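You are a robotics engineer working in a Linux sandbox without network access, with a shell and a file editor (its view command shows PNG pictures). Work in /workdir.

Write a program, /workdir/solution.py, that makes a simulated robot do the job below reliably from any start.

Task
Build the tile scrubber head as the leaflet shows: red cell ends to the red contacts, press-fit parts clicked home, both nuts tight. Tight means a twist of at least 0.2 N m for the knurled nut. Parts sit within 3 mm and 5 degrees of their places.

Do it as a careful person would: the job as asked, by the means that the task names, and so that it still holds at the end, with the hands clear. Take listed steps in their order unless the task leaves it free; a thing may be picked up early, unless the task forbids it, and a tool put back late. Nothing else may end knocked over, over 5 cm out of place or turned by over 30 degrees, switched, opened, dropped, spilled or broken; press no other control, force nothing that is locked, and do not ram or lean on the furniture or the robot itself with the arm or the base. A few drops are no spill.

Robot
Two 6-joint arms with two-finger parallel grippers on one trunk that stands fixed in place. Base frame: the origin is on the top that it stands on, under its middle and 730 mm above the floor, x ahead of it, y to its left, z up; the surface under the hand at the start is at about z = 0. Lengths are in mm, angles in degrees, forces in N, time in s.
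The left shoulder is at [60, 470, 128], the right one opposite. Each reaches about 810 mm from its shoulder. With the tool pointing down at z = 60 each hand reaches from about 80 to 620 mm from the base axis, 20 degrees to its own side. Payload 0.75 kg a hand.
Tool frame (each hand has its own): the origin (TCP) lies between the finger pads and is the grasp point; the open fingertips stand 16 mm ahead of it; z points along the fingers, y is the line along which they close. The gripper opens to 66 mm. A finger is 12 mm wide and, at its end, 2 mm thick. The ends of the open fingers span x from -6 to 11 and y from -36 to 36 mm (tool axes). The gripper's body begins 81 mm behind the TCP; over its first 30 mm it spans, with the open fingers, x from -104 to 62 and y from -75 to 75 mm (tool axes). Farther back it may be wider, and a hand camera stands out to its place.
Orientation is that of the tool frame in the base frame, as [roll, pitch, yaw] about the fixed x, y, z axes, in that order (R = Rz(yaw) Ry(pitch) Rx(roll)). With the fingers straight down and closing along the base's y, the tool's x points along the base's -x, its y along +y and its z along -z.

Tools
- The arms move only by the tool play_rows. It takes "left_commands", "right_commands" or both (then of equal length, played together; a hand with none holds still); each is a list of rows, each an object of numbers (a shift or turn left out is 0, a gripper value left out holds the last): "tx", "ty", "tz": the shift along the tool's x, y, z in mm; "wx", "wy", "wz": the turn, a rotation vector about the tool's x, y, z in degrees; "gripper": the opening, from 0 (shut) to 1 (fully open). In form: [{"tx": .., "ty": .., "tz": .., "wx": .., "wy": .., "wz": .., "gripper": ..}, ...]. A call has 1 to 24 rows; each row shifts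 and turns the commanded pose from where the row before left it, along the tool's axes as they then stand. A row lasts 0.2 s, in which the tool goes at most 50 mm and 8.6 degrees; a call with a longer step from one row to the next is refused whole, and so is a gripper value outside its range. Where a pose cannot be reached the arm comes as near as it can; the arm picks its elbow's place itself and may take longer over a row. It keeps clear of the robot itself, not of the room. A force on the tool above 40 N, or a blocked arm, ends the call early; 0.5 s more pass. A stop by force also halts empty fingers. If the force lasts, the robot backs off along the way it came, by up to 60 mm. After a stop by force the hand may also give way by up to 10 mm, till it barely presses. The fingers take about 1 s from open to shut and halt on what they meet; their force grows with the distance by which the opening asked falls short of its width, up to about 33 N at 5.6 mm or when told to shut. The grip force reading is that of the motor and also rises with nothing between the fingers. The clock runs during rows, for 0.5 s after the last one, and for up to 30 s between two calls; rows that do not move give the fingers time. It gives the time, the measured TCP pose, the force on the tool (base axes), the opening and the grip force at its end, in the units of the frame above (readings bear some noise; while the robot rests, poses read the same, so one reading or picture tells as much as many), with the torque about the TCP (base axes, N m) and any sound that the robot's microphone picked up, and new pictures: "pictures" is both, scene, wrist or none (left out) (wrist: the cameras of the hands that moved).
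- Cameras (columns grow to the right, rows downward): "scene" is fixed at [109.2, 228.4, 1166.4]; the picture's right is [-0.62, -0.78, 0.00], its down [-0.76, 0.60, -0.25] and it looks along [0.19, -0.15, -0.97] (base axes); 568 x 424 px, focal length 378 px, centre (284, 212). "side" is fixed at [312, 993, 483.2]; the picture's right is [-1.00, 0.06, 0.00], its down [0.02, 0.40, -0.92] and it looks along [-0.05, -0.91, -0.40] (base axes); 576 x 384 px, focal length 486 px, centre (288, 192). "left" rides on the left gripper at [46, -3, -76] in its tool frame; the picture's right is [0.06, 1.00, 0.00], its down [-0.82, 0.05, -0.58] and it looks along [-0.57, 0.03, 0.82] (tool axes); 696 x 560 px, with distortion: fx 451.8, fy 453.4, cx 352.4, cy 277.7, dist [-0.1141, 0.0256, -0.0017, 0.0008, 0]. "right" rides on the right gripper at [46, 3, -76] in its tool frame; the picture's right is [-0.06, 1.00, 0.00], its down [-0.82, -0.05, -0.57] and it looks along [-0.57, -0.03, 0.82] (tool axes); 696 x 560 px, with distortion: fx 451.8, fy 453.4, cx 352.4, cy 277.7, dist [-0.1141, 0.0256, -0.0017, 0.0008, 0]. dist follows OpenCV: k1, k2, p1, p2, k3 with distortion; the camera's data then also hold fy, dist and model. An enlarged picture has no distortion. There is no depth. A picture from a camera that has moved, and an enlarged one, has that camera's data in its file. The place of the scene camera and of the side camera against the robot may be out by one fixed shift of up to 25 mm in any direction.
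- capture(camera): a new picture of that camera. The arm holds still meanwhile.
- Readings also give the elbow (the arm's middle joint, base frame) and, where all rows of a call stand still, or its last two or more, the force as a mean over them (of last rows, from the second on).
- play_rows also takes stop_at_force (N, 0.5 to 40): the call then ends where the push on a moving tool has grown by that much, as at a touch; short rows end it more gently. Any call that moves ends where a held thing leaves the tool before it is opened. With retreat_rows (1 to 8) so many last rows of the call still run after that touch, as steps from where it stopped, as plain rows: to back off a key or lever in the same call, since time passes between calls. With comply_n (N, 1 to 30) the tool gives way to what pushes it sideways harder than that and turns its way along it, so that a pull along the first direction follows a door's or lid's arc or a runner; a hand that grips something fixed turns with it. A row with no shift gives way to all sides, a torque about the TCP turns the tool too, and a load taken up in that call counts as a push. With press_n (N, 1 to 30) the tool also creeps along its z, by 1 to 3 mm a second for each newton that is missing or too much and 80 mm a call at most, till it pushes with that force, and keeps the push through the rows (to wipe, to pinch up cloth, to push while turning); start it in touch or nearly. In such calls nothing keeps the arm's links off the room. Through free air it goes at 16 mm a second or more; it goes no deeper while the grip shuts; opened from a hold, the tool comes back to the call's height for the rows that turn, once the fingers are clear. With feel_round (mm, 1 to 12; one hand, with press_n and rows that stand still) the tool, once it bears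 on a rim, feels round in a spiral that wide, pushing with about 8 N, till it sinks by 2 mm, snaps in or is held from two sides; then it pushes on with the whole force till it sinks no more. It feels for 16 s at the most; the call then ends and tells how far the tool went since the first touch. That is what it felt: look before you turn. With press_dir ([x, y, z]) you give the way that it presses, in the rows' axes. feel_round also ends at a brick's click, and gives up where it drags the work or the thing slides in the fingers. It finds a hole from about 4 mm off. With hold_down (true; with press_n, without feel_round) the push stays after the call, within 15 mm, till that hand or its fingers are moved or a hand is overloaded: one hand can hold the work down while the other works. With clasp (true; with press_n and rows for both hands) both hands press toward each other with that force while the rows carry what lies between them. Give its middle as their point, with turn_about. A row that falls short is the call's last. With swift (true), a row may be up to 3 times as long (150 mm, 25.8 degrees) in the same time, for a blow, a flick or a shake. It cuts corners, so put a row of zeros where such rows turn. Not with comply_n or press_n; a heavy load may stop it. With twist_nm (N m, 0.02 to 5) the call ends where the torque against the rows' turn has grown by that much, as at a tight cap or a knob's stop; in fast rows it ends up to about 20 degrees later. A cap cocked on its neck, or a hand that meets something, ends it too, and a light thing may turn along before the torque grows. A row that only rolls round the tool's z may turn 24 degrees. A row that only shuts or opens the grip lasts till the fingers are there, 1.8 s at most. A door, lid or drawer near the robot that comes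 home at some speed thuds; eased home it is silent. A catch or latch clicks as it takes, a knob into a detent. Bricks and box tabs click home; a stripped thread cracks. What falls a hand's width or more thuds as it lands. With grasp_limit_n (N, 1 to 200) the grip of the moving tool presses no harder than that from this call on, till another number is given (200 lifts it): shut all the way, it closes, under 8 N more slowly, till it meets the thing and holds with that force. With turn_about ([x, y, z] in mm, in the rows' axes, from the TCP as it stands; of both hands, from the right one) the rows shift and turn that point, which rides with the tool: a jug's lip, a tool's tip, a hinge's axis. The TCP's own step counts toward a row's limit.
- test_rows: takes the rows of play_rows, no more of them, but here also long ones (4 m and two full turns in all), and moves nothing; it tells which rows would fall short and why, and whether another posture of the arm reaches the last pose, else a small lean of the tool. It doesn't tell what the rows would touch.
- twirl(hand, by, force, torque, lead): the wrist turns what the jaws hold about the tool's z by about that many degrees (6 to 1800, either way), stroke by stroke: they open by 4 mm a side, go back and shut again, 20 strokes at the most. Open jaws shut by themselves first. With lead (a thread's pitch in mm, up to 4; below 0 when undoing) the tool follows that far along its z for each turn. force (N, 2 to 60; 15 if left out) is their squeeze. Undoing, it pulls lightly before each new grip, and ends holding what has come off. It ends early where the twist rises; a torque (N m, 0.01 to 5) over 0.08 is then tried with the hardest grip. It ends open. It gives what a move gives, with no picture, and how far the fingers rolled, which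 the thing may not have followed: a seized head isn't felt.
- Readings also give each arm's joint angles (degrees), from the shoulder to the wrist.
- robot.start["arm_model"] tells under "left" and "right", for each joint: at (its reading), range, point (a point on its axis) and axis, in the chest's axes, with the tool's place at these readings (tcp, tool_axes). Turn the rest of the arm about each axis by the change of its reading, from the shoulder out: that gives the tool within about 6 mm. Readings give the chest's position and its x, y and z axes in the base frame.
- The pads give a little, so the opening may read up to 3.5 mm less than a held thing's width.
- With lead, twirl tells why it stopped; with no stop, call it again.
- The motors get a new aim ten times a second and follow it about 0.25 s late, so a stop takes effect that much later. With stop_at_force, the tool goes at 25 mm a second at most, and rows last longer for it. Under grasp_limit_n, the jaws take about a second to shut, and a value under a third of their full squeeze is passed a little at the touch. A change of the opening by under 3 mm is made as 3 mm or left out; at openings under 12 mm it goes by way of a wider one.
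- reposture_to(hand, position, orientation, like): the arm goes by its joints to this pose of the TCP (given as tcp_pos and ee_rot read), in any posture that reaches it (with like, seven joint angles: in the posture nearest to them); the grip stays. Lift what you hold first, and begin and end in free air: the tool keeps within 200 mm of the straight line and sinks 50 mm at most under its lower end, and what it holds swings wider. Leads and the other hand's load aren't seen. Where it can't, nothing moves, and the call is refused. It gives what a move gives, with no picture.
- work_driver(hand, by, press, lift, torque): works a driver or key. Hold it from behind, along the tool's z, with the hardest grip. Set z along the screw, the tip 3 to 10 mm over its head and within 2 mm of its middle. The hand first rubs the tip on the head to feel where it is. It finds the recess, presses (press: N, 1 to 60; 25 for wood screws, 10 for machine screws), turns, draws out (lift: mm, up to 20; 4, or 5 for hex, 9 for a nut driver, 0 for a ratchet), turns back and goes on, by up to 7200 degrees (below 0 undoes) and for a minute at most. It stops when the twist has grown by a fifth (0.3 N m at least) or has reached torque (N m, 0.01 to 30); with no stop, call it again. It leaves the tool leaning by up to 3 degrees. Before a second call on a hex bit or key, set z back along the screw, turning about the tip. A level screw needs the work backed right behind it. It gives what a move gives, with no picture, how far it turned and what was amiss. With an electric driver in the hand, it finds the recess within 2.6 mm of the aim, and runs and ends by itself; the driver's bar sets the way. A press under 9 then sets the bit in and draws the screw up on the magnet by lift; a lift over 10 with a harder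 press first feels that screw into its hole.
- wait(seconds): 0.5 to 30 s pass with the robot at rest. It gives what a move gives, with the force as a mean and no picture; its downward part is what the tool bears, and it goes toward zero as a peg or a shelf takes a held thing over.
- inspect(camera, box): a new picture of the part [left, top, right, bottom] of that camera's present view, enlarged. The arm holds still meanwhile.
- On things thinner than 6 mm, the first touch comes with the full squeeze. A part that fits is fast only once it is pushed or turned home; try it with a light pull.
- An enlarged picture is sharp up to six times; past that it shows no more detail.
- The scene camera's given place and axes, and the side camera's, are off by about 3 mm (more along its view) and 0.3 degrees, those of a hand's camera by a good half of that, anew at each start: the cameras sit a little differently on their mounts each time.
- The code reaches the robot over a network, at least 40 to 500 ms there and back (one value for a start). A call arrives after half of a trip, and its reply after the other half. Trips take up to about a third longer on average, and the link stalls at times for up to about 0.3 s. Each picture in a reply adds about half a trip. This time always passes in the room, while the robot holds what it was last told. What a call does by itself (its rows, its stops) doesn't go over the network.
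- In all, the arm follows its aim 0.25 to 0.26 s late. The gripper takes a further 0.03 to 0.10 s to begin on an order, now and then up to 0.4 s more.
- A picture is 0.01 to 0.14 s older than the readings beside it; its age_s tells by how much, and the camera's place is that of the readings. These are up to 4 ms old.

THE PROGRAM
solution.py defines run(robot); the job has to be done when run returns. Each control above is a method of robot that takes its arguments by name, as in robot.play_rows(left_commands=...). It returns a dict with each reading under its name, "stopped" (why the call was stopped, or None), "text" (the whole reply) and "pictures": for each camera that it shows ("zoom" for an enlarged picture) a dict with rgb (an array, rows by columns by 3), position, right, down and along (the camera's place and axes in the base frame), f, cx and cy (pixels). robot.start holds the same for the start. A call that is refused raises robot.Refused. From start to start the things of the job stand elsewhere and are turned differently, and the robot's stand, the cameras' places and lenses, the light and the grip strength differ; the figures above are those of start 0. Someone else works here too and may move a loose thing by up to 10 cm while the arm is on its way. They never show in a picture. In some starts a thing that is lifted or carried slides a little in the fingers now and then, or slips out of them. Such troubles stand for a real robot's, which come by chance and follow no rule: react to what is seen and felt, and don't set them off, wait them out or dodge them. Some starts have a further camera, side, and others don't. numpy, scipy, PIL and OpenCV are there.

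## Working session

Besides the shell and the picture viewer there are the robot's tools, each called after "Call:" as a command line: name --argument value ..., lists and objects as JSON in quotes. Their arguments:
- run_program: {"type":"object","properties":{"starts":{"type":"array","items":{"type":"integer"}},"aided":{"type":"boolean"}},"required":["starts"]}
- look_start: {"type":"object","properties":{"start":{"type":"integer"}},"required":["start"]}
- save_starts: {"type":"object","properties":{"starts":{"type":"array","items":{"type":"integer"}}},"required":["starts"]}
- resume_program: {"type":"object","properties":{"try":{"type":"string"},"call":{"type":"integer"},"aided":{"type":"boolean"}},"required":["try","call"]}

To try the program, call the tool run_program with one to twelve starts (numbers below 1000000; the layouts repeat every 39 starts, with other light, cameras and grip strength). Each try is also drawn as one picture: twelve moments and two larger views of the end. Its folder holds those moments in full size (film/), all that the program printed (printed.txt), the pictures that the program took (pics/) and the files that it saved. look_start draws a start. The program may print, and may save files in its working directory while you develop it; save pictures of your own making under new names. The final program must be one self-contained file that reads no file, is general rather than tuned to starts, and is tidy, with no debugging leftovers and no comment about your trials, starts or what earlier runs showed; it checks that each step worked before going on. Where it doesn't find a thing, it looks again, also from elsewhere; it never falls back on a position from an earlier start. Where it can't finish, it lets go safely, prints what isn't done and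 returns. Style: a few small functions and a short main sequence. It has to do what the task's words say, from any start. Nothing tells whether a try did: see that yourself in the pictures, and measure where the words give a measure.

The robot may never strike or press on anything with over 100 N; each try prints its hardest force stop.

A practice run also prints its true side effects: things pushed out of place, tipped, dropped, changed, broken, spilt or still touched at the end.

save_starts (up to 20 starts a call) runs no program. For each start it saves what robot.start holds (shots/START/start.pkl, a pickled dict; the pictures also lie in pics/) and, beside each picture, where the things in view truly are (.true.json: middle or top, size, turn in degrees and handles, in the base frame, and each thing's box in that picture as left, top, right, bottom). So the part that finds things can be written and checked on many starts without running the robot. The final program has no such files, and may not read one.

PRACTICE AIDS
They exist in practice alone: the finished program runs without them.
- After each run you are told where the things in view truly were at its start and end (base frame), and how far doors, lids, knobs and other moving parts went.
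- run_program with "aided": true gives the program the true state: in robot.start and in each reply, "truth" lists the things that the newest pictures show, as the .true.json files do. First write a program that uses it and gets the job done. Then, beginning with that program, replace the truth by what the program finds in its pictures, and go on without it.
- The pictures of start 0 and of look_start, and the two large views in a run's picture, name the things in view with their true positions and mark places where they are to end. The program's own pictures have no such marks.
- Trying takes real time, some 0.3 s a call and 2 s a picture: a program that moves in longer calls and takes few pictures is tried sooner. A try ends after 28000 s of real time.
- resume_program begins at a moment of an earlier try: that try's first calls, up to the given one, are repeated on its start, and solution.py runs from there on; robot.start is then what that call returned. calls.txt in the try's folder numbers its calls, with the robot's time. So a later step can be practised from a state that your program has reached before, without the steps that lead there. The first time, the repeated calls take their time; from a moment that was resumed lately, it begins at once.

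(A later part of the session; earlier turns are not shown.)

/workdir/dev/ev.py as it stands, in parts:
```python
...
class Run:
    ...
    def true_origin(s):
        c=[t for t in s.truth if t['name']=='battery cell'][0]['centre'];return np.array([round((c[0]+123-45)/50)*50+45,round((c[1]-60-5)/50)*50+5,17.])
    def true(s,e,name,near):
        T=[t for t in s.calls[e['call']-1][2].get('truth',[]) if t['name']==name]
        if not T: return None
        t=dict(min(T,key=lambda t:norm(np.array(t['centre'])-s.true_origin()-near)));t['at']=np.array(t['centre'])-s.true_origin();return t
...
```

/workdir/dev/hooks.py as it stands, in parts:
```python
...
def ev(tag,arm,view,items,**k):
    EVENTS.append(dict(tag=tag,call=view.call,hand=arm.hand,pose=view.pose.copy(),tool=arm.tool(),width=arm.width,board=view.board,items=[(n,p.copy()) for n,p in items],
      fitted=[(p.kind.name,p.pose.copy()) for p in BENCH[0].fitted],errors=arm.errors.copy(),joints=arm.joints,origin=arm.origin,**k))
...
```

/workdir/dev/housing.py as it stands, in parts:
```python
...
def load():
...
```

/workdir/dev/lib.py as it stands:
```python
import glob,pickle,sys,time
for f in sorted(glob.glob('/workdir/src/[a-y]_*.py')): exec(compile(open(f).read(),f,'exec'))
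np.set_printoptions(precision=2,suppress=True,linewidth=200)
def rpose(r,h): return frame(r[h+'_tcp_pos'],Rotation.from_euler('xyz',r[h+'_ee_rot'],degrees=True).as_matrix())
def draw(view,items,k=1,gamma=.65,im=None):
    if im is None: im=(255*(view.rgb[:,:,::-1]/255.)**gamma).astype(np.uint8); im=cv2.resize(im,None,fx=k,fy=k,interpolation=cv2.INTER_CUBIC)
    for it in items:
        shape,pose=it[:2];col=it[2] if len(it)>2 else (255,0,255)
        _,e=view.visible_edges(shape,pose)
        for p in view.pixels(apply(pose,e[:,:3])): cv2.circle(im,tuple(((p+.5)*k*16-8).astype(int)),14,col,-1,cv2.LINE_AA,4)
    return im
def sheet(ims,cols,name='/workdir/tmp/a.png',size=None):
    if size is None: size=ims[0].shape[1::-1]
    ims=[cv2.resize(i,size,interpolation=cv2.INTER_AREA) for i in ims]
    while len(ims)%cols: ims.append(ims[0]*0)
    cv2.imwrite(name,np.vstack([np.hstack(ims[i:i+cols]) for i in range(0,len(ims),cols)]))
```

```bash
cd /workdir; f(){ cut -c1-190 runs/012_start$1/trace.txt | grep -v "register True s0.[5-9]" | sed -n "$2"; }; f 8 '1,130p'
```

```text
  15    5.6 survey origin [403.7  -1.3  17. ] missing []
  26   62.0 PART drive gear [ 0.  60.  42.6] cpu 13
  29   73.7   sight drive gear True T m0.92 s0.63 tilt 0 [ 63.2 175.2  24.8] moved [-0.7  0.7  0.2] arm [ 0.1  0.7 -3.3  0.3  0.2 -0. ]
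  29   73.7  grip left w12 tooltilt 7 q [36. 27. 84. -1. 63. 36.]
  30   76.3   sight drive gear True  m0.87 s0.54 tilt 0 [ 63.2 175.7  24.7] moved [ 0.   0.5 -0.1] arm [-0.1  0.5 -1.5  0.2  0.1 -0. ]
  32   80.3   stroke from [ 0.3 -1.1  1.7] to [-0.5  2.1  0.4] [0.5 0.8 0.1]
  33   82.2   stroke from [-0.5  2.1  0.4] to [-1.2 -1.4 -0.3] [0.2 0.6 0.2]
  34   83.5   fingers 0 -> 10.8 tip [ 62.5 174.3  23.9]
  35   85.6   hold s0.53 slid [-0.3 -0.2 -0.6  0.1  0.4 -0. ] at [ 64.3 172.5  22. ] ax [0.3 0.2] F [ 0.8 -0.9 -8.5] w10.8
  35   85.6  place SEAT tooltilt 8 q [ 50.  42.  50.   0.  94. 137.]
  36   90.3   hold s0.57 slid [ 0.1  0.  -0.8 -0.  -0.5 -0. ] at [ 0.9 57.7 73.4] ax [-1.  1.] F [-2.6  2.2  2.6] w10.8
  37   92.1   stroke from [ 0.6 -1.9 12.8] to [-0.1 -0.3 -0.5] [0.5 0.5 0.1]
  37   92.1   hold s0.57 slid [-0.   0.   0.1 -0.1  0.1  0. ] at [ 0.3 59.7 60.1] ax [ 0.2 -0.1] F [-2.4  1.4  2.2] w10.8
  37   92.1  lined up h 4.5
  38   94.8   dip 12.5 push 2 went [  0.3  -0.  -15.3]
  38   94.8   hold s0.56 slid [ 0.1 -0.  -0.1  0.   0.   0. ] at [-0.  60.  44.7] ax [ 1.1 -1.2] F [-13.5  17.8  -2.1] w10.8
  39   98.6   wiggle
  39   98.6   hold s0.57 slid [-0.   0.  -0.1 -0.1 -0.1  0. ] at [ 0.4 59.7 44.7] ax [-0.3 -0. ] F [-6.2  9.7 10.4] w10.8
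  40  101.7   let go 17.8 w17.8
  40  101.7   SEATED s0.56 [ 0.4 -0.4  2.4  0.5 -0.1  0. ]
  40  101.7 PART drive gear [  0.  -60.   42.6] cpu 14
  42  108.0   sight drive gear True T m0.75 s0.55 tilt 0 [ 61.8 257.8  24.7] moved [-2.   0.1  0.1] arm [-0.3  0.4 -1.5  0.2  0.1 -0.1]
  42  108.0  grip left w12 tooltilt 15 q [ 27.  16. 105.  -1.  46.  14.]
  43  110.5   sight drive gear True  m0.83 s0.55 tilt 0 [ 62.4 257.3  24.7] moved [ 0.6 -0.5 -0. ] arm [ 0.2 -0.  -0.4  0.  -0.  -0. ]
  45  113.7   fingers 0 -> 11.0 tip [ 63.1 257.   18.8]
  46  115.8   hold s0.45 slid [-0.1  0.   0.2  0.2  0.6 -0. ] at [ 61.6 257.2  22.2] ax [ 0.9 -0. ] F [ 1.2 -0.4 -9.1] w11.0
  46  115.8  place SEAT tooltilt 15 q [56. 49. 40.  5. 76. -8.]
  47  119.9   hold s0.49 slid [ 0.   0.1 -0.2 -0.1 -0.4  0. ] at [ -0.8 -59.7  68.4] ax [-0.5  1.1] F [ 2.5 -4.2  5.8] w11.0
  48  121.9   stroke from [-1.   0.7  7.8] to [ 1.   0.1 -6. ] [ 0.1 -0.1 -0. ]
  48  121.9   hold s0.54 slid [-0.1  0.  -0.1 -0.  -0.3  0. ] at [  1.1 -59.9  54.9] ax [-0.5  0.5] F [-16.   22.9  -4.4] w11.0
  48  121.9  lined up h -0.7
  49  124.0   dip 7.3 push 2 went [ -0.6  -0.3 -10.4]
  49  124.0   hold s0.54 slid [ 0.   0.  -0.3  0.  -0.2 -0. ] at [  0.1 -59.6  44.8] ax [-0.  -0.2] F [-15.6  23.   -2.9] w11.0
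  50  127.9   wiggle
  50  127.9   hold s0.53 slid [ 0.1  0.1 -0.1 -0.  -0.   0. ] at [ -0.2 -59.1  44.8] ax [-0.1 -0.1] F [-12.3  20.3   4.1] w11.0
  51  130.8   let go 18.0 w18.0
  51  130.8   SEATED s0.57 [-0.   0.5  2.3  0.1 -0.1 -0. ]
  51  130.8 PART sole plate [ 0.   0.  59.4] cpu 16
  53  136.4   sight sole plate True T m0.11 s0.14 tilt 0 [-124.3  319.6   11.6] moved [ 0.8 -0.2  0.1] arm [ 0.2 -0.4 -0.6 -0.1 -0.1  0. ]
  53  136.4  grip left w6 tooltilt 8 q [ 33.  -2. 131.   4.  59.  -6.]
  54  138.9   sight sole plate False  m0.09 s0.29 tilt 0 [-124.3  319.6   11.6] moved [0. 0. 0.] arm [0. 0. 0. 0. 0. 0.]
  54  138.9 SETBACK in pick the part has moved
  55  142.2   let go 35.6 w35.6
  69  148.7 survey origin [403.7  -1.3  17. ] missing []
  69  148.7 PART sole plate [ 0.   0.  59.4] cpu 27
  71  168.5   sight sole plate True T m0.08 s0.15 tilt 0 [-124.4  319.2   11.6] moved [ 0.7 -0.5  0.1] arm [ 0.2 -0.4 -0.4 -0.1 -0.1  0. ]
  71  168.5  grip left w6 tooltilt 8 q [ 33.  -2. 131.   4.  59.  -6.]
  72  171.1   sight sole plate False  m0.23 s0.64 tilt 0 [-124.4  319.2   11.6] moved [0. 0. 0.] arm [0. 0. 0. 0. 0. 0.]
  72  171.1 SETBACK in pick the part has moved
  72  171.1 GAVE UP the part has moved
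  73  174.3   let go 35.6 w35.6
  87  181.0 survey origin [403.7  -1.3  17. ] missing []
  87  181.0 PART driving disc [  0.  -60.   64.4] cpu 37
  89  203.9   sight driving disc True T m1.28 s0.71 tilt 0 [ -70.  -213.9    8.2] moved [-0.1  1.5  0.2] arm [-0.7  0.9 -2.4  0.1  0.2 -0.1]
  89  203.9  grip right w39 tooltilt 0 q [ 44.  12. 113.   2.  55. 135.]
  90  206.1   sight driving disc True  m1.06 s0.60 tilt 0 [ -69.9 -213.3    8.2] moved [ 0.1  0.6 -0.1] arm [-0.   0.9 -0.8  0.2  0.  -0.1]
  92  209.4   stroke from [0.7 0.9 1.4] to [0.9 1.  1.7] [ 0.1 -0.1  0.1]
  93  211.3   stroke from [0.9 1.  1.7] to [1.  0.9 1.1] [ 0.1 -0.1 -0.1]
  94  213.2   fingers 0 -> 38.8 tip [ -69.1 -212.2    4.6]
  95  215.3   hold s0.58 slid [-0.2 -0.2 -0.7 -0.3 -0.5  0. ] at [ -69.9 -214.4   22.3] ax [-0.1  1.1] F [ 0.   0.4 -9.1] w38.8
  95  215.3  place SEAT tooltilt 1 q [ 51.  38.  58.   2.  84. -55.]
  97  223.6   hold s0.46 slid [ 0.   0.4 -0.   0.6  0.2  0. ] at [ -1.  -61.1 104.5] ax [-1.6 -0.5] F [-3.3 -6.2  1.7] w38.8
  98  225.6   stroke from [-1.1 -1.2  7. ] to [-0.5 -0.4 -3.6] [ 0.1  0.1 -0. ]
  98  225.6   hold s0.48 slid [ 0.  -0.1  0.1 -0.  -0.1 -0. ] at [ -0.3 -60.5  93.5] ax [-0.2 -0.6] F [-8.  -8.7 -1.4] w38.8
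  98  225.6  lined up h 0.9
  99  227.9   dip 8.9 push 2 went [ -0.4  -0.7 -13.1]
  99  227.9   hold s0.47 slid [-0.1 -0.1 -0.1 -0.1 -0.1 -0. ] at [ -1.1 -62.3  80.7] ax [0.8 0.3] F [-11.1 -13.1  -3.2] w38.8
 100  230.9   hold s0.54 slid [-0.   0.1  0.   0.1  0.1  0. ] at [ -0.7 -60.9  58.4] ax [0.5 0.8] F [2.7 1.5 5. ] w38.8
 101  232.5   dip 1.0 push 9 went [ 0.1  0.1 -2.3]
 101  232.5   hold s0.53 slid [-0.4 -0.  -0.3 -0.3 -1.6 -0. ] at [ -0.7 -60.5  56.6] ax [ 1.2 -0.5] F [-11.4 -14.9   4.4] w38.8
 102  233.9   dip 1.0 push 15 went [ 0.1  0.1 -0.6]
 102  233.9   hold s0.54 slid [-0.1 -0.  -0.  -0.1 -0.4 -0. ] at [ -0.7 -60.6  56.2] ax [ 1.4 -1. ] F [10.4 11.8 23.4] w38.8
 103  235.4   dip 1.0 push 21 went [ 0.6 -0.6 -3.4]
 103  235.4   hold s0.57 slid [-0.1  0.   0.   0.2 -0.8  0. ] at [ -0.6 -60.7  55.6] ax [ 1.5 -1.8] F [ 4.4  5.3 21.6] w39.2
 104  237.3   dip 1.0 push 27 went [ 0.1 -0.1 -0.8]
 104  237.3   hold s0.34 slid [-0.3  0.   0.4 -0.1 -3.6 -0. ] at [ -0.6 -61.2  52.3] ax [ 2.6 -4.9] F [-3.9 -6.5 23.5] w38.8
 105  240.6   let go 45.8 w46.2
 105  240.6   register False  [0. 0. 0. 0. 0. 0.]
 105  240.6   SEATED s0.20 [ -0.5  -1.1 -12.    5.8   2.3   0. ]
 105  240.6 PART brush ring [  0.  -60.   67.4] cpu 41
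 108  250.6   sight brush ring True T m0.66 s0.55 tilt 0 [  79.2 -215.    14.6] moved [-1.7  1.3  0.1] arm [-1.1 -0.3 -2.2 -0.1  0.4 -0. ]
 108  250.6  grip right w22 tooltilt 0 q [30. 24. 93.  2. 63. 75.]
 109  253.3   sight brush ring True  m0.47 s0.56 tilt 0 [  78.8 -215.5   14.6] moved [-0.5 -0.6 -0.1] arm [-1.2 -0.9 -1.7 -0.3  0.4  0. ]
 111  257.0   fingers 0 -> 22.4 tip [  48.  -244.9    9.1]
 112  259.1   hold s0.61 slid [-0.4 -0.1 -0.3 -0.8  0.4  0. ] at [  79.9 -214.8   19.2] ax [-0.2 -1. ] F [-0.5  0.  -9.9] w22.2
 112  259.1  place SEAT tooltilt 1 q [47. 32. 66.  2. 82. 32.]
 113  262.9   register True s0.41 [-3.   0.6  2.3  0.1  0.4  0.2]
 113  262.9   hold s0.64 slid [ 0.2 -0.2 -0.4  0.4  0.5 -0. ] at [ -2.8 -59.2  96.1] ax [-0.3 -0.7] F [-10.4 -10.3  -2.8] w22.2
 114  265.0   stroke from [-3.   0.6 10.6] to [ 1.6 -0.6 -1.8] [-0.4  0.4  0. ]
 114  265.0   register True s0.44 [-0.4  0.1  0.4  0.   0.   0. ]
 114  265.0   hold s0.64 slid [ 0.  -0.  -0.1  0.3 -0.3 -0. ] at [  1.3 -60.4  84.2] ax [-0.3  0.2] F [-2.4 -2.6  2. ] w22.2
 115  267.5   stroke from [ 1.1 -0.6 -1.3] to [ 0.1  0.2 -1.3] [-0.4  0.3 -0. ]
 115  267.5   register True s0.42 [-0.3 -0.  -0.  -0.   0.1 -0. ]
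 115  267.5   hold s0.63 slid [-0.   0.  -0.   0.  -0.2 -0. ] at [  0.  -59.6  84.2] ax [-0.3  0. ] F [1.6 2.4 4.7] w22.2
 115  267.5  lined up h 3.9
 116  270.2   dip 11.9 push 2 went [ -0.5  -0.6 -15.7]
 116  270.2   register False  [0. 0. 0. 0. 0. 0.]
 116  270.2   hold s0.59 slid [ 0.  -0.  -0.2 -0.1 -0.3  0. ] at [ -1.  -60.7  68.1] ax [0.6 1.2] F [-10.2 -11.   -2.3] w22.2
 117  272.0   dip 1.0 push 9 went [ 0.  -0.2 -4.5]
 117  272.0   register True s0.42 [ 1.2 -0.  -0.2  0.  -0.2 -0.1]
 117  272.0   hold s0.52 slid [-0.3  0.  -0.3 -0.1 -1.6  0. ] at [  0.7 -60.8  63.6] ax [-0.9  0.8] F [-4.7 -4.9  5.1] w22.2
 118  273.8   dip 1.0 push 15 went [ 0.4 -0.6 -2.8]
 118  273.8   register True s0.43 [-0.3  0.2  0.1  0.   0.   0. ]
 118  273.8   hold s0.46 slid [-0.3  0.1 -0.5 -0.1 -0.4 -0. ] at [  0.9 -61.1  61.3] ax [-0.8  0.7] F [-2.1 -3.1 13.3] w22.4
 119  275.6   dip 1.0 push 21 went [ 0.2 -0.9 -6.4]
 119  275.6   register False  [0. 0. 0. 0. 0. 0.]
 119  275.6   hold s0.26 slid [0. 0. 0. 0. 0. 0.] at [  0.9 -62.   54.9] ax [-0.2  0.9] F [ 5.1  3.4 18.8] w23.6
 120  277.5   dip 1.0 push 27 went [ 0.2 -0.2 -0.9]
 120  277.5   register True s0.40 [-0.4  3.3  0.7  0.7 -0.1 -0.1]
 120  277.5   hold s0.24 slid [0. 0. 0. 0. 0. 0.] at [  0.8 -58.4  55.5] ax [-0.  -0.1] F [-4.5 -6.8 22.9] w23.6
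 121  280.7   let go 30.6 w30.4
 121  280.7   register False  [0. 0. 0. 0. 0. 0.]
 121  280.7   SEATED s0.25 [  0.7   1.6 -12.9   0.5   0.1  -0. ]
 121  280.7 PART brush lock [  0.  -60.   80.3] cpu 45
 124  293.9   sight brush lock True T m1.54 s0.82 tilt 180 [138.  178.4  -4.7] moved [  0.6  -1.2 -12.7] arm [0. 0. 0. 0. 0. 0.]
 124  293.9 SETBACK in approach no hand can take the part where it lies
 125  297.3   let go 73.6 w65.6
 139  302.6 survey origin [403.7  -1.3  17. ] missing []
 139  302.6 PART brush lock [  0.  -60.   80.3] cpu 55
 140  320.2   sight brush lock True T m1.51 s0.82 tilt 180 [137.9 178.6  -4.8] moved [  0.5  -1.1 -12.8] arm [0. 0. 0. 0. 0. 0.]
 140  320.2 SETBACK in approach no hand can take the part where it lies
 140  320.2 GAVE UP no hand can take the part where it lies
 141  323.6   let go 73.6 w65.6
 155  328.8 survey origin [403.7  -1.3  17. ] missing []
 155  328.8 END cpu 65 wall 1184 [[[-0.16, -2.33, -0.56, -0.17, -0.43, -0.16], [0.17, -0.35, -0.06, 0.17, 0.26, 0.14]], [[-0.15, -2.7, -0.76, -0.22, -0.11, 0.06], [0.25, -0.56, 0.17, 0.11, 0
```

```bash
cd /workdir; python3 dev/ev.py 012:8:124,53,54,72,113,116 full; python3 - <<'E'
__name__='x'
exec(open('/workdir/dev/ev.py').read())
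R=Run('012:8')
for t in R.truth: print(t['name'],np.array(t['centre'])-R.true_origin(),t.get('size'),t.get('turn'),{k:v for k,v in t.items() if k not in('name','centre','size','turn','box','boxes')})
E
```

```text
sole plate [-126.  320.   12.] [240.0, 146.0, 23.0] None {'yaw': 54.0, 'tilt': 0, 'foot_top_z': [17.0, 40.0]}
idler gear [ 86. 328.   8.] [35.0, 35.0, 15.0] None {'yaw': 37.0, 'tilt': 0, 'foot_top_z': [17.0, 32.0]}
drive gear [ 63. 175.  25.] [47.0, 47.0, 50.0] None {'yaw': -90.0, 'tilt': 0, 'foot_top_z': [17.0, 67.0]}
driving disc [ -70. -215.    8.] [109.0, 109.0, 16.0] None {'yaw': -90.0, 'tilt': 0, 'foot_top_z': [17.0, 33.0]}
brush ring [  80. -215.   15.] [109.0, 109.0, 29.0] None {'yaw': -90.0, 'tilt': 0, 'foot_top_z': [17.0, 46.0]}
idler gear [119. 438.   8.] [35.0, 35.0, 15.0] None {'yaw': 161.0, 'tilt': 0, 'foot_top_z': [17.0, 32.0]}
drive gear [ 63. 258.  25.] [47.0, 47.0, 50.0] None {'yaw': -90.0, 'tilt': 0, 'foot_top_z': [17.0, 67.0]}
driving disc [-169. -382.    6.] [109.0, 109.0, 16.0] None {'yaw': -74.0, 'tilt': 16, 'foot_top_z': [-4.0, 49.0]}
brush ring [  34. -460.   12.] [109.0, 109.0, 29.0] None {'yaw': -84.0, 'tilt': 16, 'foot_top_z': [-2.0, 60.0]}
motor [148. 350.  14.] [28.0, 28.0, 45.0] None {'yaw': -152.0, 'tilt': 90, 'foot_top_z': [14.0, 47.0]}
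pinion [ 58. 397.   8.] [17.0, 17.0, 16.0] None {'yaw': -33.0, 'tilt': 0, 'foot_top_z': [17.0, 33.0]}
control module [145. -93.  13.] [34.0, 22.0, 26.0] None {'yaw': -49.0, 'tilt': 0, 'foot_top_z': [17.0, 43.0]}
fuse [130.  70.  13.] [20.0, 14.0, 26.0] None {'yaw': -90.0, 'tilt': 0, 'foot_top_z': [17.0, 43.0]}
battery cell [-123.   60.   13.] [65.0, 18.0, 18.0] None {'yaw': -90.0, 'tilt': 5, 'foot_top_z': [20.0, 40.0]}
knurled nut [-140.  139.    7.] [26.0, 26.0, 14.0] None {'yaw': -104.0, 'tilt': 0, 'foot_top_z': [17.0, 31.0]}
brush lock [137. 180.   8.] [52.0, 52.0, 16.0] None {'yaw': -90.0, 'tilt': 0, 'foot_top_z': [17.0, 33.0]}
```

View /workdir/tmp/a.png

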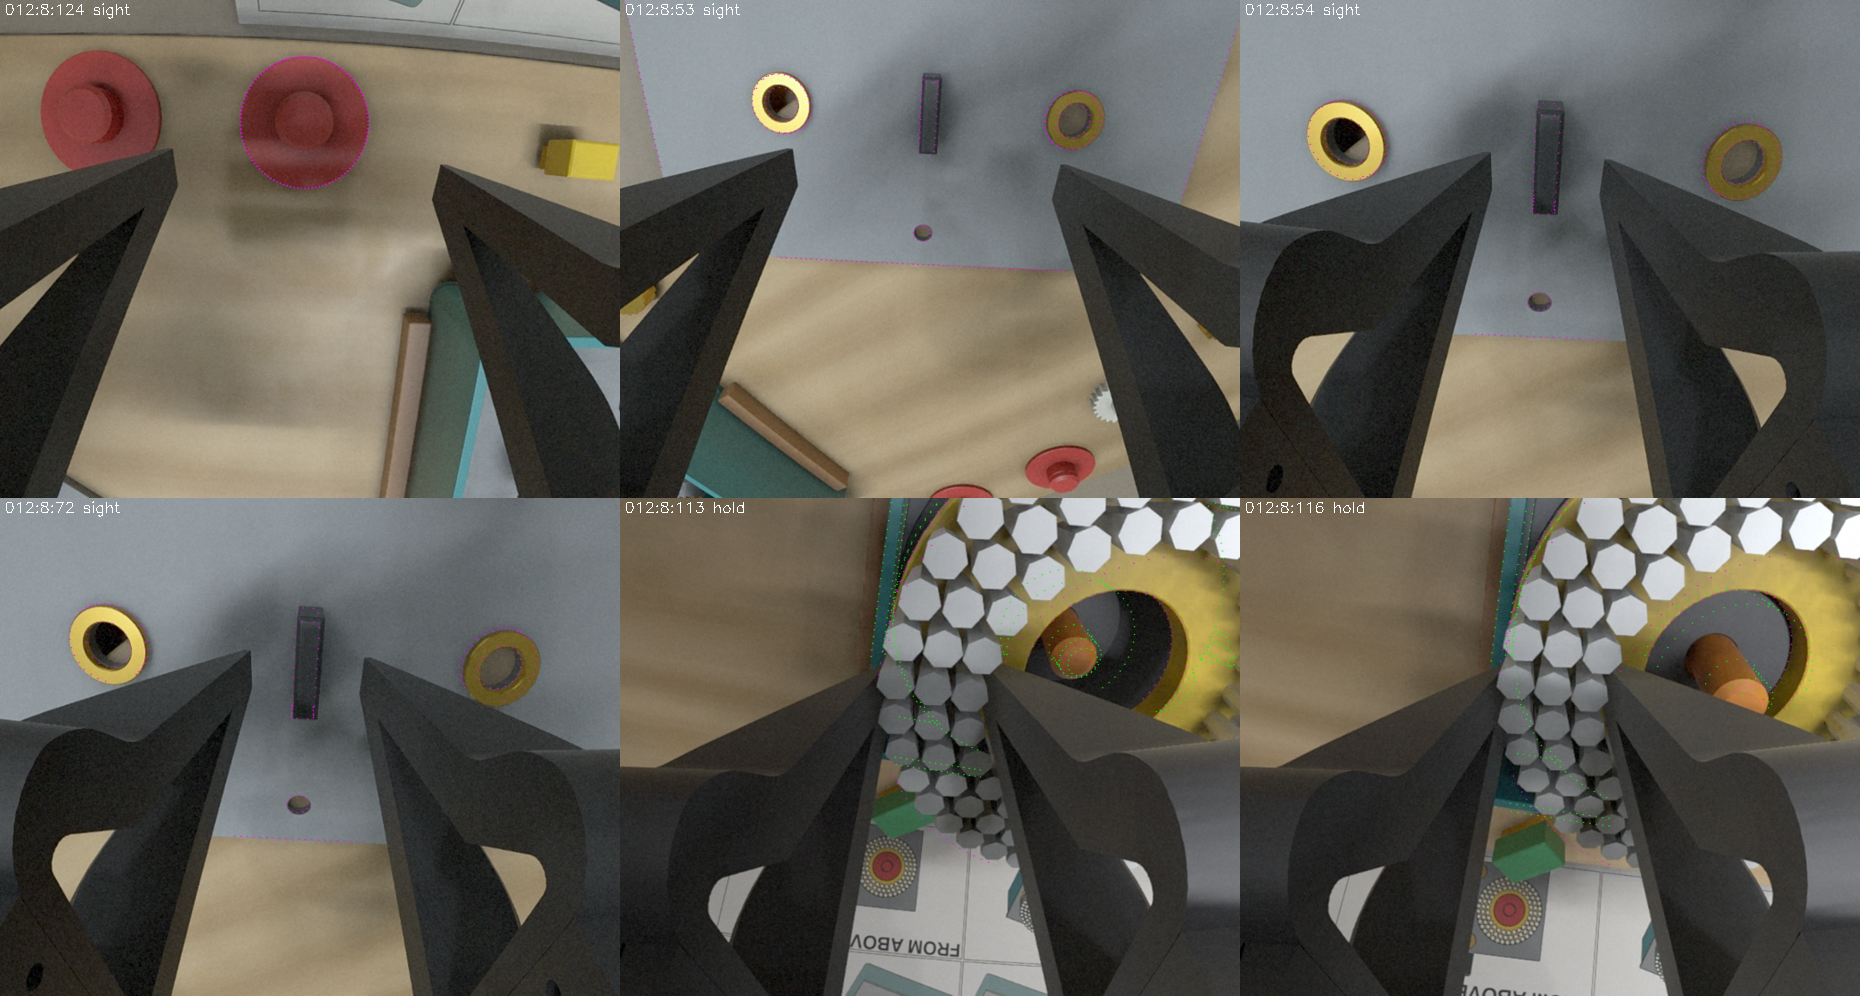

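```bash
cd /workdir; python3 - <<'E'
import glob,json,collections
T=collections.defaultdict(list)
for s in range(20):
    f=glob.glob(f'shots/{s}/pics/*scene*.true.json')+glob.glob(f'shots/{s}/*scene*.true.json')
    d=json.load(open(f[0]))
    d=d if isinstance(d,list) else d.get('things',d)
    for t in d: T[t['name']].append(t.get('tilt'))
for k,v in T.items(): print(k,len(v),sorted(collections.Counter(v).items()))
E
f(){ cut -c1-190 runs/012_start$1/trace.txt | grep -v "register True s0.[5-9]" | sed -n "$2"; }; f 9 '1,90p'
```

```text
sole plate 20 [(0, 20)]
idler gear 40 [(0, 32), (39, 1), (45, 1), (47, 1), (52, 1), (55, 1), (56, 2), (180, 1)]
drive gear 40 [(0, 39), (34, 1)]
driving disc 40 [(0, 37), (16, 1), (17, 1), (18, 1)]
brush ring 40 [(0, 35), (16, 1), (17, 3), (18, 1)]
motor 20 [(0, 2), (90, 18)]
pinion 20 [(0, 18), (90, 1), (104, 1)]
control module 20 [(0, 20)]
fuse 20 [(0, 4), (90, 16)]
battery cell 20 [(4, 2), (5, 18)]
knurled nut 20 [(0, 15), (90, 3), (180, 2)]
brush lock 20 [(0, 20)]
  12    5.8 survey origin [405.3   9.   17. ] missing []
  23   63.4 PART motor [26.9 18.   7.5] cpu 13
  26   77.7   sight motor True T m0.79 s0.62 tilt 90 [148.5 359.5  14.1] moved [ 4.9  1.2 -8.2] arm [ 0.1  1.4 -2.5  0.1  0.2  0. ]
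  27   82.9   sight motor False T m0.14 s0.29 tilt 90 [148.5 359.5  14.1] moved [0. 0. 0.] arm [0. 0. 0. 0. 0. 0.]
  27   82.9 SETBACK in approach the part is not where it was seen
  28   86.9   let go 74.0 w66.0
  40   95.3 survey origin [405.3   9.   17. ] missing ['motor']
  40   95.3 PART motor [26.9 18.   7.5] cpu 24
  49   95.3 survey origin [405.3   9.   17. ] missing ['motor']
  52  135.0   sight motor True T m0.36 s0.12 tilt 105 [-38.8  88.3  57.5] moved [12.9 -2.9  3.7] arm [0. 0. 0. 0. 0. 0.]
  52  135.0  grip left w28 tooltilt 7 q [ 50.  23.  86.   6.  65. 143.]
  53  138.3   sight motor True  m0.50 s0.16 tilt 108 [-44.6  85.5  54.6] moved [-5.8 -2.8 -2.9] arm [0. 0. 0. 0. 0. 0.]
  54  140.5   stroke from [ 3.3  3.6 -0.1] to [ 0.  -0.2  1.2] [ 0.1 -0.1  0.1]
  56  144.1   stroke from [ 0.4 -0.8 10.1] to [ 0.4 -0.6 10.1] [-0.6 -0.1  0.2]
  57  145.7   stroke from [ 0.4 -0.6 10.1] to [ 0.5 -0.6 10. ] [-0.5 -0.1  0.1]
  58  147.6   stroke from [ 0.5 -0.6 10. ] to [ 0.5 -0.8  9.9] [-0.5 -0.1 -0.1]
  59  148.7 STOPPED stopped in row 1 (left hand): the force on the tool passed its limit at 46 N (the readings are from after the stop); the commanded pose is now the measured one
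  59  148.7 SETBACK in set_fingers stopped in row 1 (left hand): the force on the tool passed its limit at 46 N (the readings are from after the stop); the commanded pose is now the measured
  59  148.7 GAVE UP stopped in row 1 (left hand): the force on the tool passed its limit at 46 N (the readings are from after the stop); the commanded pose is now the measured one
  60  152.0   let go 54.9 w54.9
  72  162.9 survey origin [405.3   9.   17. ] missing []
  72  162.9 PART idler gear [ 0.  18.  42.6] cpu 46
  73  180.3   sight idler gear True T m0.59 s0.64 tilt 0 [ 57.8 334.6   7.2] moved [-2.7 -0.7  0.1] arm [-1.2 -0.  -2.3  0.1  0.4  0. ]
  74  186.8   sight idler gear True T m1.57 s0.68 tilt 0 [ 57.9 334.4   7.1] moved [ 0.1 -0.1 -0. ] arm [-0.8 -0.  -1.7  0.1  0.3  0. ]
  74  186.8  grip left w16 tooltilt 0 q [ 18.  19. 101.   1.  59.  20.]
  75  189.6   sight idler gear True  m0.85 s0.65 tilt 0 [ 58.6 335.    7.1] moved [ 0.7  0.6 -0.1] arm [-0.1  0.1 -0.5  0.   0.  -0. ]
  77  193.0   stroke from [ 1.4 -0.7 -1.3] to [-1.1  0.2 -5.9] [ 0.3  0.9 -0.1]
  78  195.0   stroke from [-1.1  0.2 -5.9] to [-1.2  0.9 -2.9] [0.2 0.8 0.1]
  79  197.0   stroke from [-1.2  0.9 -2.9] to [ 1.   0.3 -1.1] [ 0.  -0.1 -0.2]
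  80  198.2   fingers 0 -> 33.2 tip [ 59.5 335.1   6.5]
  80  198.2 SETBACK in pick the fingers missed the part
  81  201.6   let go 41.2 w41.1
  93  210.5 survey origin [405.3   9.   17. ] missing []
  93  210.5 PART idler gear [ 0.  18.  42.6] cpu 56
  94  227.6   sight idler gear True T m0.89 s0.65 tilt 0 [ 57.7 334.5   7.1] moved [-3.1 -1.2  0.1] arm [-0.9  0.  -1.5  0.1  0.3  0. ]
  95  233.3   sight idler gear True T m1.55 s0.67 tilt 0 [ 57.9 334.8   7.1] moved [0.2 0.3 0. ] arm [-0.5  0.  -1.3  0.1  0.2 -0. ]
  95  233.3  grip left w16 tooltilt 8 q [ 18.  15. 108.   0.  50.   8.]
  96  236.2   sight idler gear True  m0.51 s0.57 tilt 0 [ 58.6 335.    7. ] moved [ 0.7  0.3 -0.1] arm [-0.  -0.  -0.4  0.   0.  -0. ]
  98  239.0   fingers 0 -> 14.8 tip [ 58.7 334.1   8.4]
  99  241.3   hold s0.46 slid [ 0.2  0.1 -0.4  0.2  0.6 -0. ] at [ 55.7 334.3  18.8] ax [ 1.2 -0. ] F [-0.7 -0.4 -9.5] w14.8
  99  241.3  place SEAT tooltilt 8 q [53. 38. 61.  0. 73.  8.]
 100  245.6   hold s0.46 slid [ 0.1 -0.   0.1  0.   0.3 -0. ] at [-1.6 18.5 65.3] ax [-0.5  0.6] F [-14.8  20.1  -5. ] w14.8
 101  248.1   stroke from [-1.9  0.9  4.7] to [-0.1 -0.6 -2.1] [-0.1 -0.3  0. ]
 101  248.1   hold s0.46 slid [-0.   0.   0.1  0.1 -0.1 -0. ] at [ 0.3 17.  58.6] ax [-0.6  0.7] F [-6.   7.2  1.1] w14.8
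 101  248.1  lined up h 3.0
 102  250.8   dip 11.0 push 2 went [ -0.9   1.7 -14. ]
 102  250.8   hold s0.47 slid [-0.2  0.   0.2 -0.1 -0.4  0. ] at [-0.4 18.4 44.7] ax [-0.2 -0.3] F [-10.9  14.9  -1.6] w14.8
 103  254.9   wiggle
 103  254.9   hold s0.48 slid [ 0.  -0.  -0.1  0.   0.  -0. ] at [-0.4 18.4 43.9] ax [-0.1  0.1] F [-10.5  14.9   3.7] w14.8
 104  258.0   let go 21.8 w21.8
 104  258.0   SEATED s0.57 [-0.4  0.5  1.6  0.2 -0.5 -0. ]
 104  258.0 PART idler gear [  0.  -18.   42.6] cpu 59
 105  262.8   sight idler gear True T m1.56 s0.69 tilt 0 [ 73.1 429.4   7.1] moved [-2.5 -1.1  0.1] arm [-0.6 -0.  -1.   0.   0.2  0. ]
 105  262.8  grip left w16 tooltilt 8 q [  5.  14. 108.  -1.  49.  15.]
 106  266.0   sight idler gear True  m0.69 s0.58 tilt 0 [ 73.6 429.8   7.1] moved [ 0.6  0.4 -0. ] arm [ 0.2  0.1 -0.2  0.1 -0.  -0. ]
 108  268.9   fingers 0 -> 14.5 tip [ 73.6 430.3   7.8]
 109  271.1   hold s0.50 slid [-0.1  0.  -0.3  0.   0.4 -0. ] at [ 71.6 430.2  19.3] ax [1.2 0.2] F [ -1.6   0.5 -10.1] w14.5
 109  271.1  place SEAT tooltilt 8 q [55. 47. 45.  2. 80. -5.]
 110  275.9   hold s0.44 slid [ 0.1  0.  -0.1  0.2  0.2 -0. ] at [ -0.5 -20.3  68.9] ax [-0.3  0.9] F [-6.3  8.6 -0.2] w14.5
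 111  278.1   stroke from [-0.7 -2.   8.3] to [-1.2 -0.  -1.7] [ 0.7  0.4 -0.1]
 111  278.1   hold s0.46 slid [-0.  -0.   0.1  0.1  0.3 -0. ] at [ -0.8 -18.4  59.1] ax [ 0.3 -0.4] F [ 4.9 -6.7  5. ] w14.5
 111  278.1  lined up h 3.5
 112  280.7   dip 11.5 push 2 went [  0.3   1.3 -12.4]
 112  280.7   hold s0.46 slid [-0.3  0.   0.3  0.  -1.  -0. ] at [ -0.4 -17.6  46.7] ax [ 0.1 -0.4] F [ 0.8 -0.1  4.7] w14.5
 113  282.6   hold s0.43 slid [-0.  -0.  -0.2  0.1  0.2 -0. ] at [ -0.3 -17.6  44. ] ax [0.1 0.1] F [ 15.4 -24.9   9.7] w14.5
 114  285.9   let go 21.5 w21.4
 114  285.9   SEATED s0.55 [-0.2  0.5  1.5  0.1 -0.5 -0. ]
 114  285.9 PART pinion [26.9 18.  42.6] cpu 61
 115  291.0   sight pinion True T m1.28 s0.61 tilt 0 [ 78.8 381.5   7.7] moved [-0.6 -0.5 -0.1] arm [ 0.2 -0.   0.9 -0.  -0.1  0. ]
 115  291.0  grip left w13 tooltilt 8 q [ 12.  16. 106.  -1.  50.  17.]
 116  293.5   sight pinion True  m1.05 s0.59 tilt 0 [ 78.8 381.9   7.7] moved [-0.   0.4  0. ] arm [-0.2 -0.   0.4 -0.   0.   0. ]
 118  296.3   fingers 0 -> 15.1 tip [ 80.  382.4   7.7]
 119  298.5   hold s0.63 slid [-0.5  0.1  0.2 -0.2 -0.1  0. ] at [ 78.2 383.   17.9] ax [-0.1 -0.4] F [-1.6  0.1 -9.3] w15.1
 119  298.5  place SEAT tooltilt 7 q [52. 46. 46. -5. 83. 53.]
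 120  302.8   hold s0.61 slid [ 0.1  0.1 -0.8 -0.3 -0.8  0. ] at [26.5 16.5 66. ] ax [-1.6  0.6] F [-12.   16.2  -2.4] w15.1
 121  305.2   stroke from [-0.7 -1.1  8.5] to [-0.1 -1.2 -1.4] [-0.5 -0.2  0.1]
 121  305.2   hold s0.60 slid [ 0.3  0.   0.2 -0.2  1.2  0. ] at [27.  16.1 56. ] ax [0.6 0.7] F [ 4.9 -7.8  6.2] w15.1
 122  307.9   stroke from [-0.2 -1.5 -1.5] to [-0.6 -0.9 -2.3] [ 0.2  0.5 -0.2]
 122  307.9   register True s0.48 [ 0.3 -0.  -0.   0.  -0.1  0.1]
 122  307.9   hold s0.60 slid [-0.   0.1  0.1 -0.2  0.1  0. ] at [26.9 16.8 55. ] ax [ 0.3 -0.1] F [ 5.5 -6.5  4.9] w15.1
 122  307.9  lined up h 2.5
 123  310.8   dip 10.5 push 2 went [ -1.5   2.1 -16.4]
 123  310.8   register True s0.42 [-0.2 -0.   0.2 -0.  -0.   0. ]
 123  310.8   hold s0.65 slid [ 0.1 -0.  -0.1  0.2  0.2 -0. ] at [24.7 19.4 39. ] ax [ 1.5 -1.3] F [-0.6  1.3  3.1] w15.1
 124  312.9   dip 1.0 push 9 went [ -0.5   2.1 -14. ]
 124  312.9   register False  [0. 0. 0. 0. 0. 0.]
 124  312.9   hold s0.63 slid [-0.1 -0.1  0.1 -0.2  0.3  0. ] at [23.9 21.8 24.9] ax [ 2.7 -2.6] F [ 10.3 -12.    6.2] w15.1
 125  315.0   dip 1.0 push 15 went [ 2.2  2.4 -5.2]
 125  315.0   register False  [0. 0. 0. 0. 0. 0.]
 125  315.0   hold s0.67 slid [-0.  -0.   0.  -0.   0.4 -0. ] at [26.1 24.2 19.7] ax [ 3.1 -2.7] F [ 4.9 -4.7 14.7] w15.1
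```

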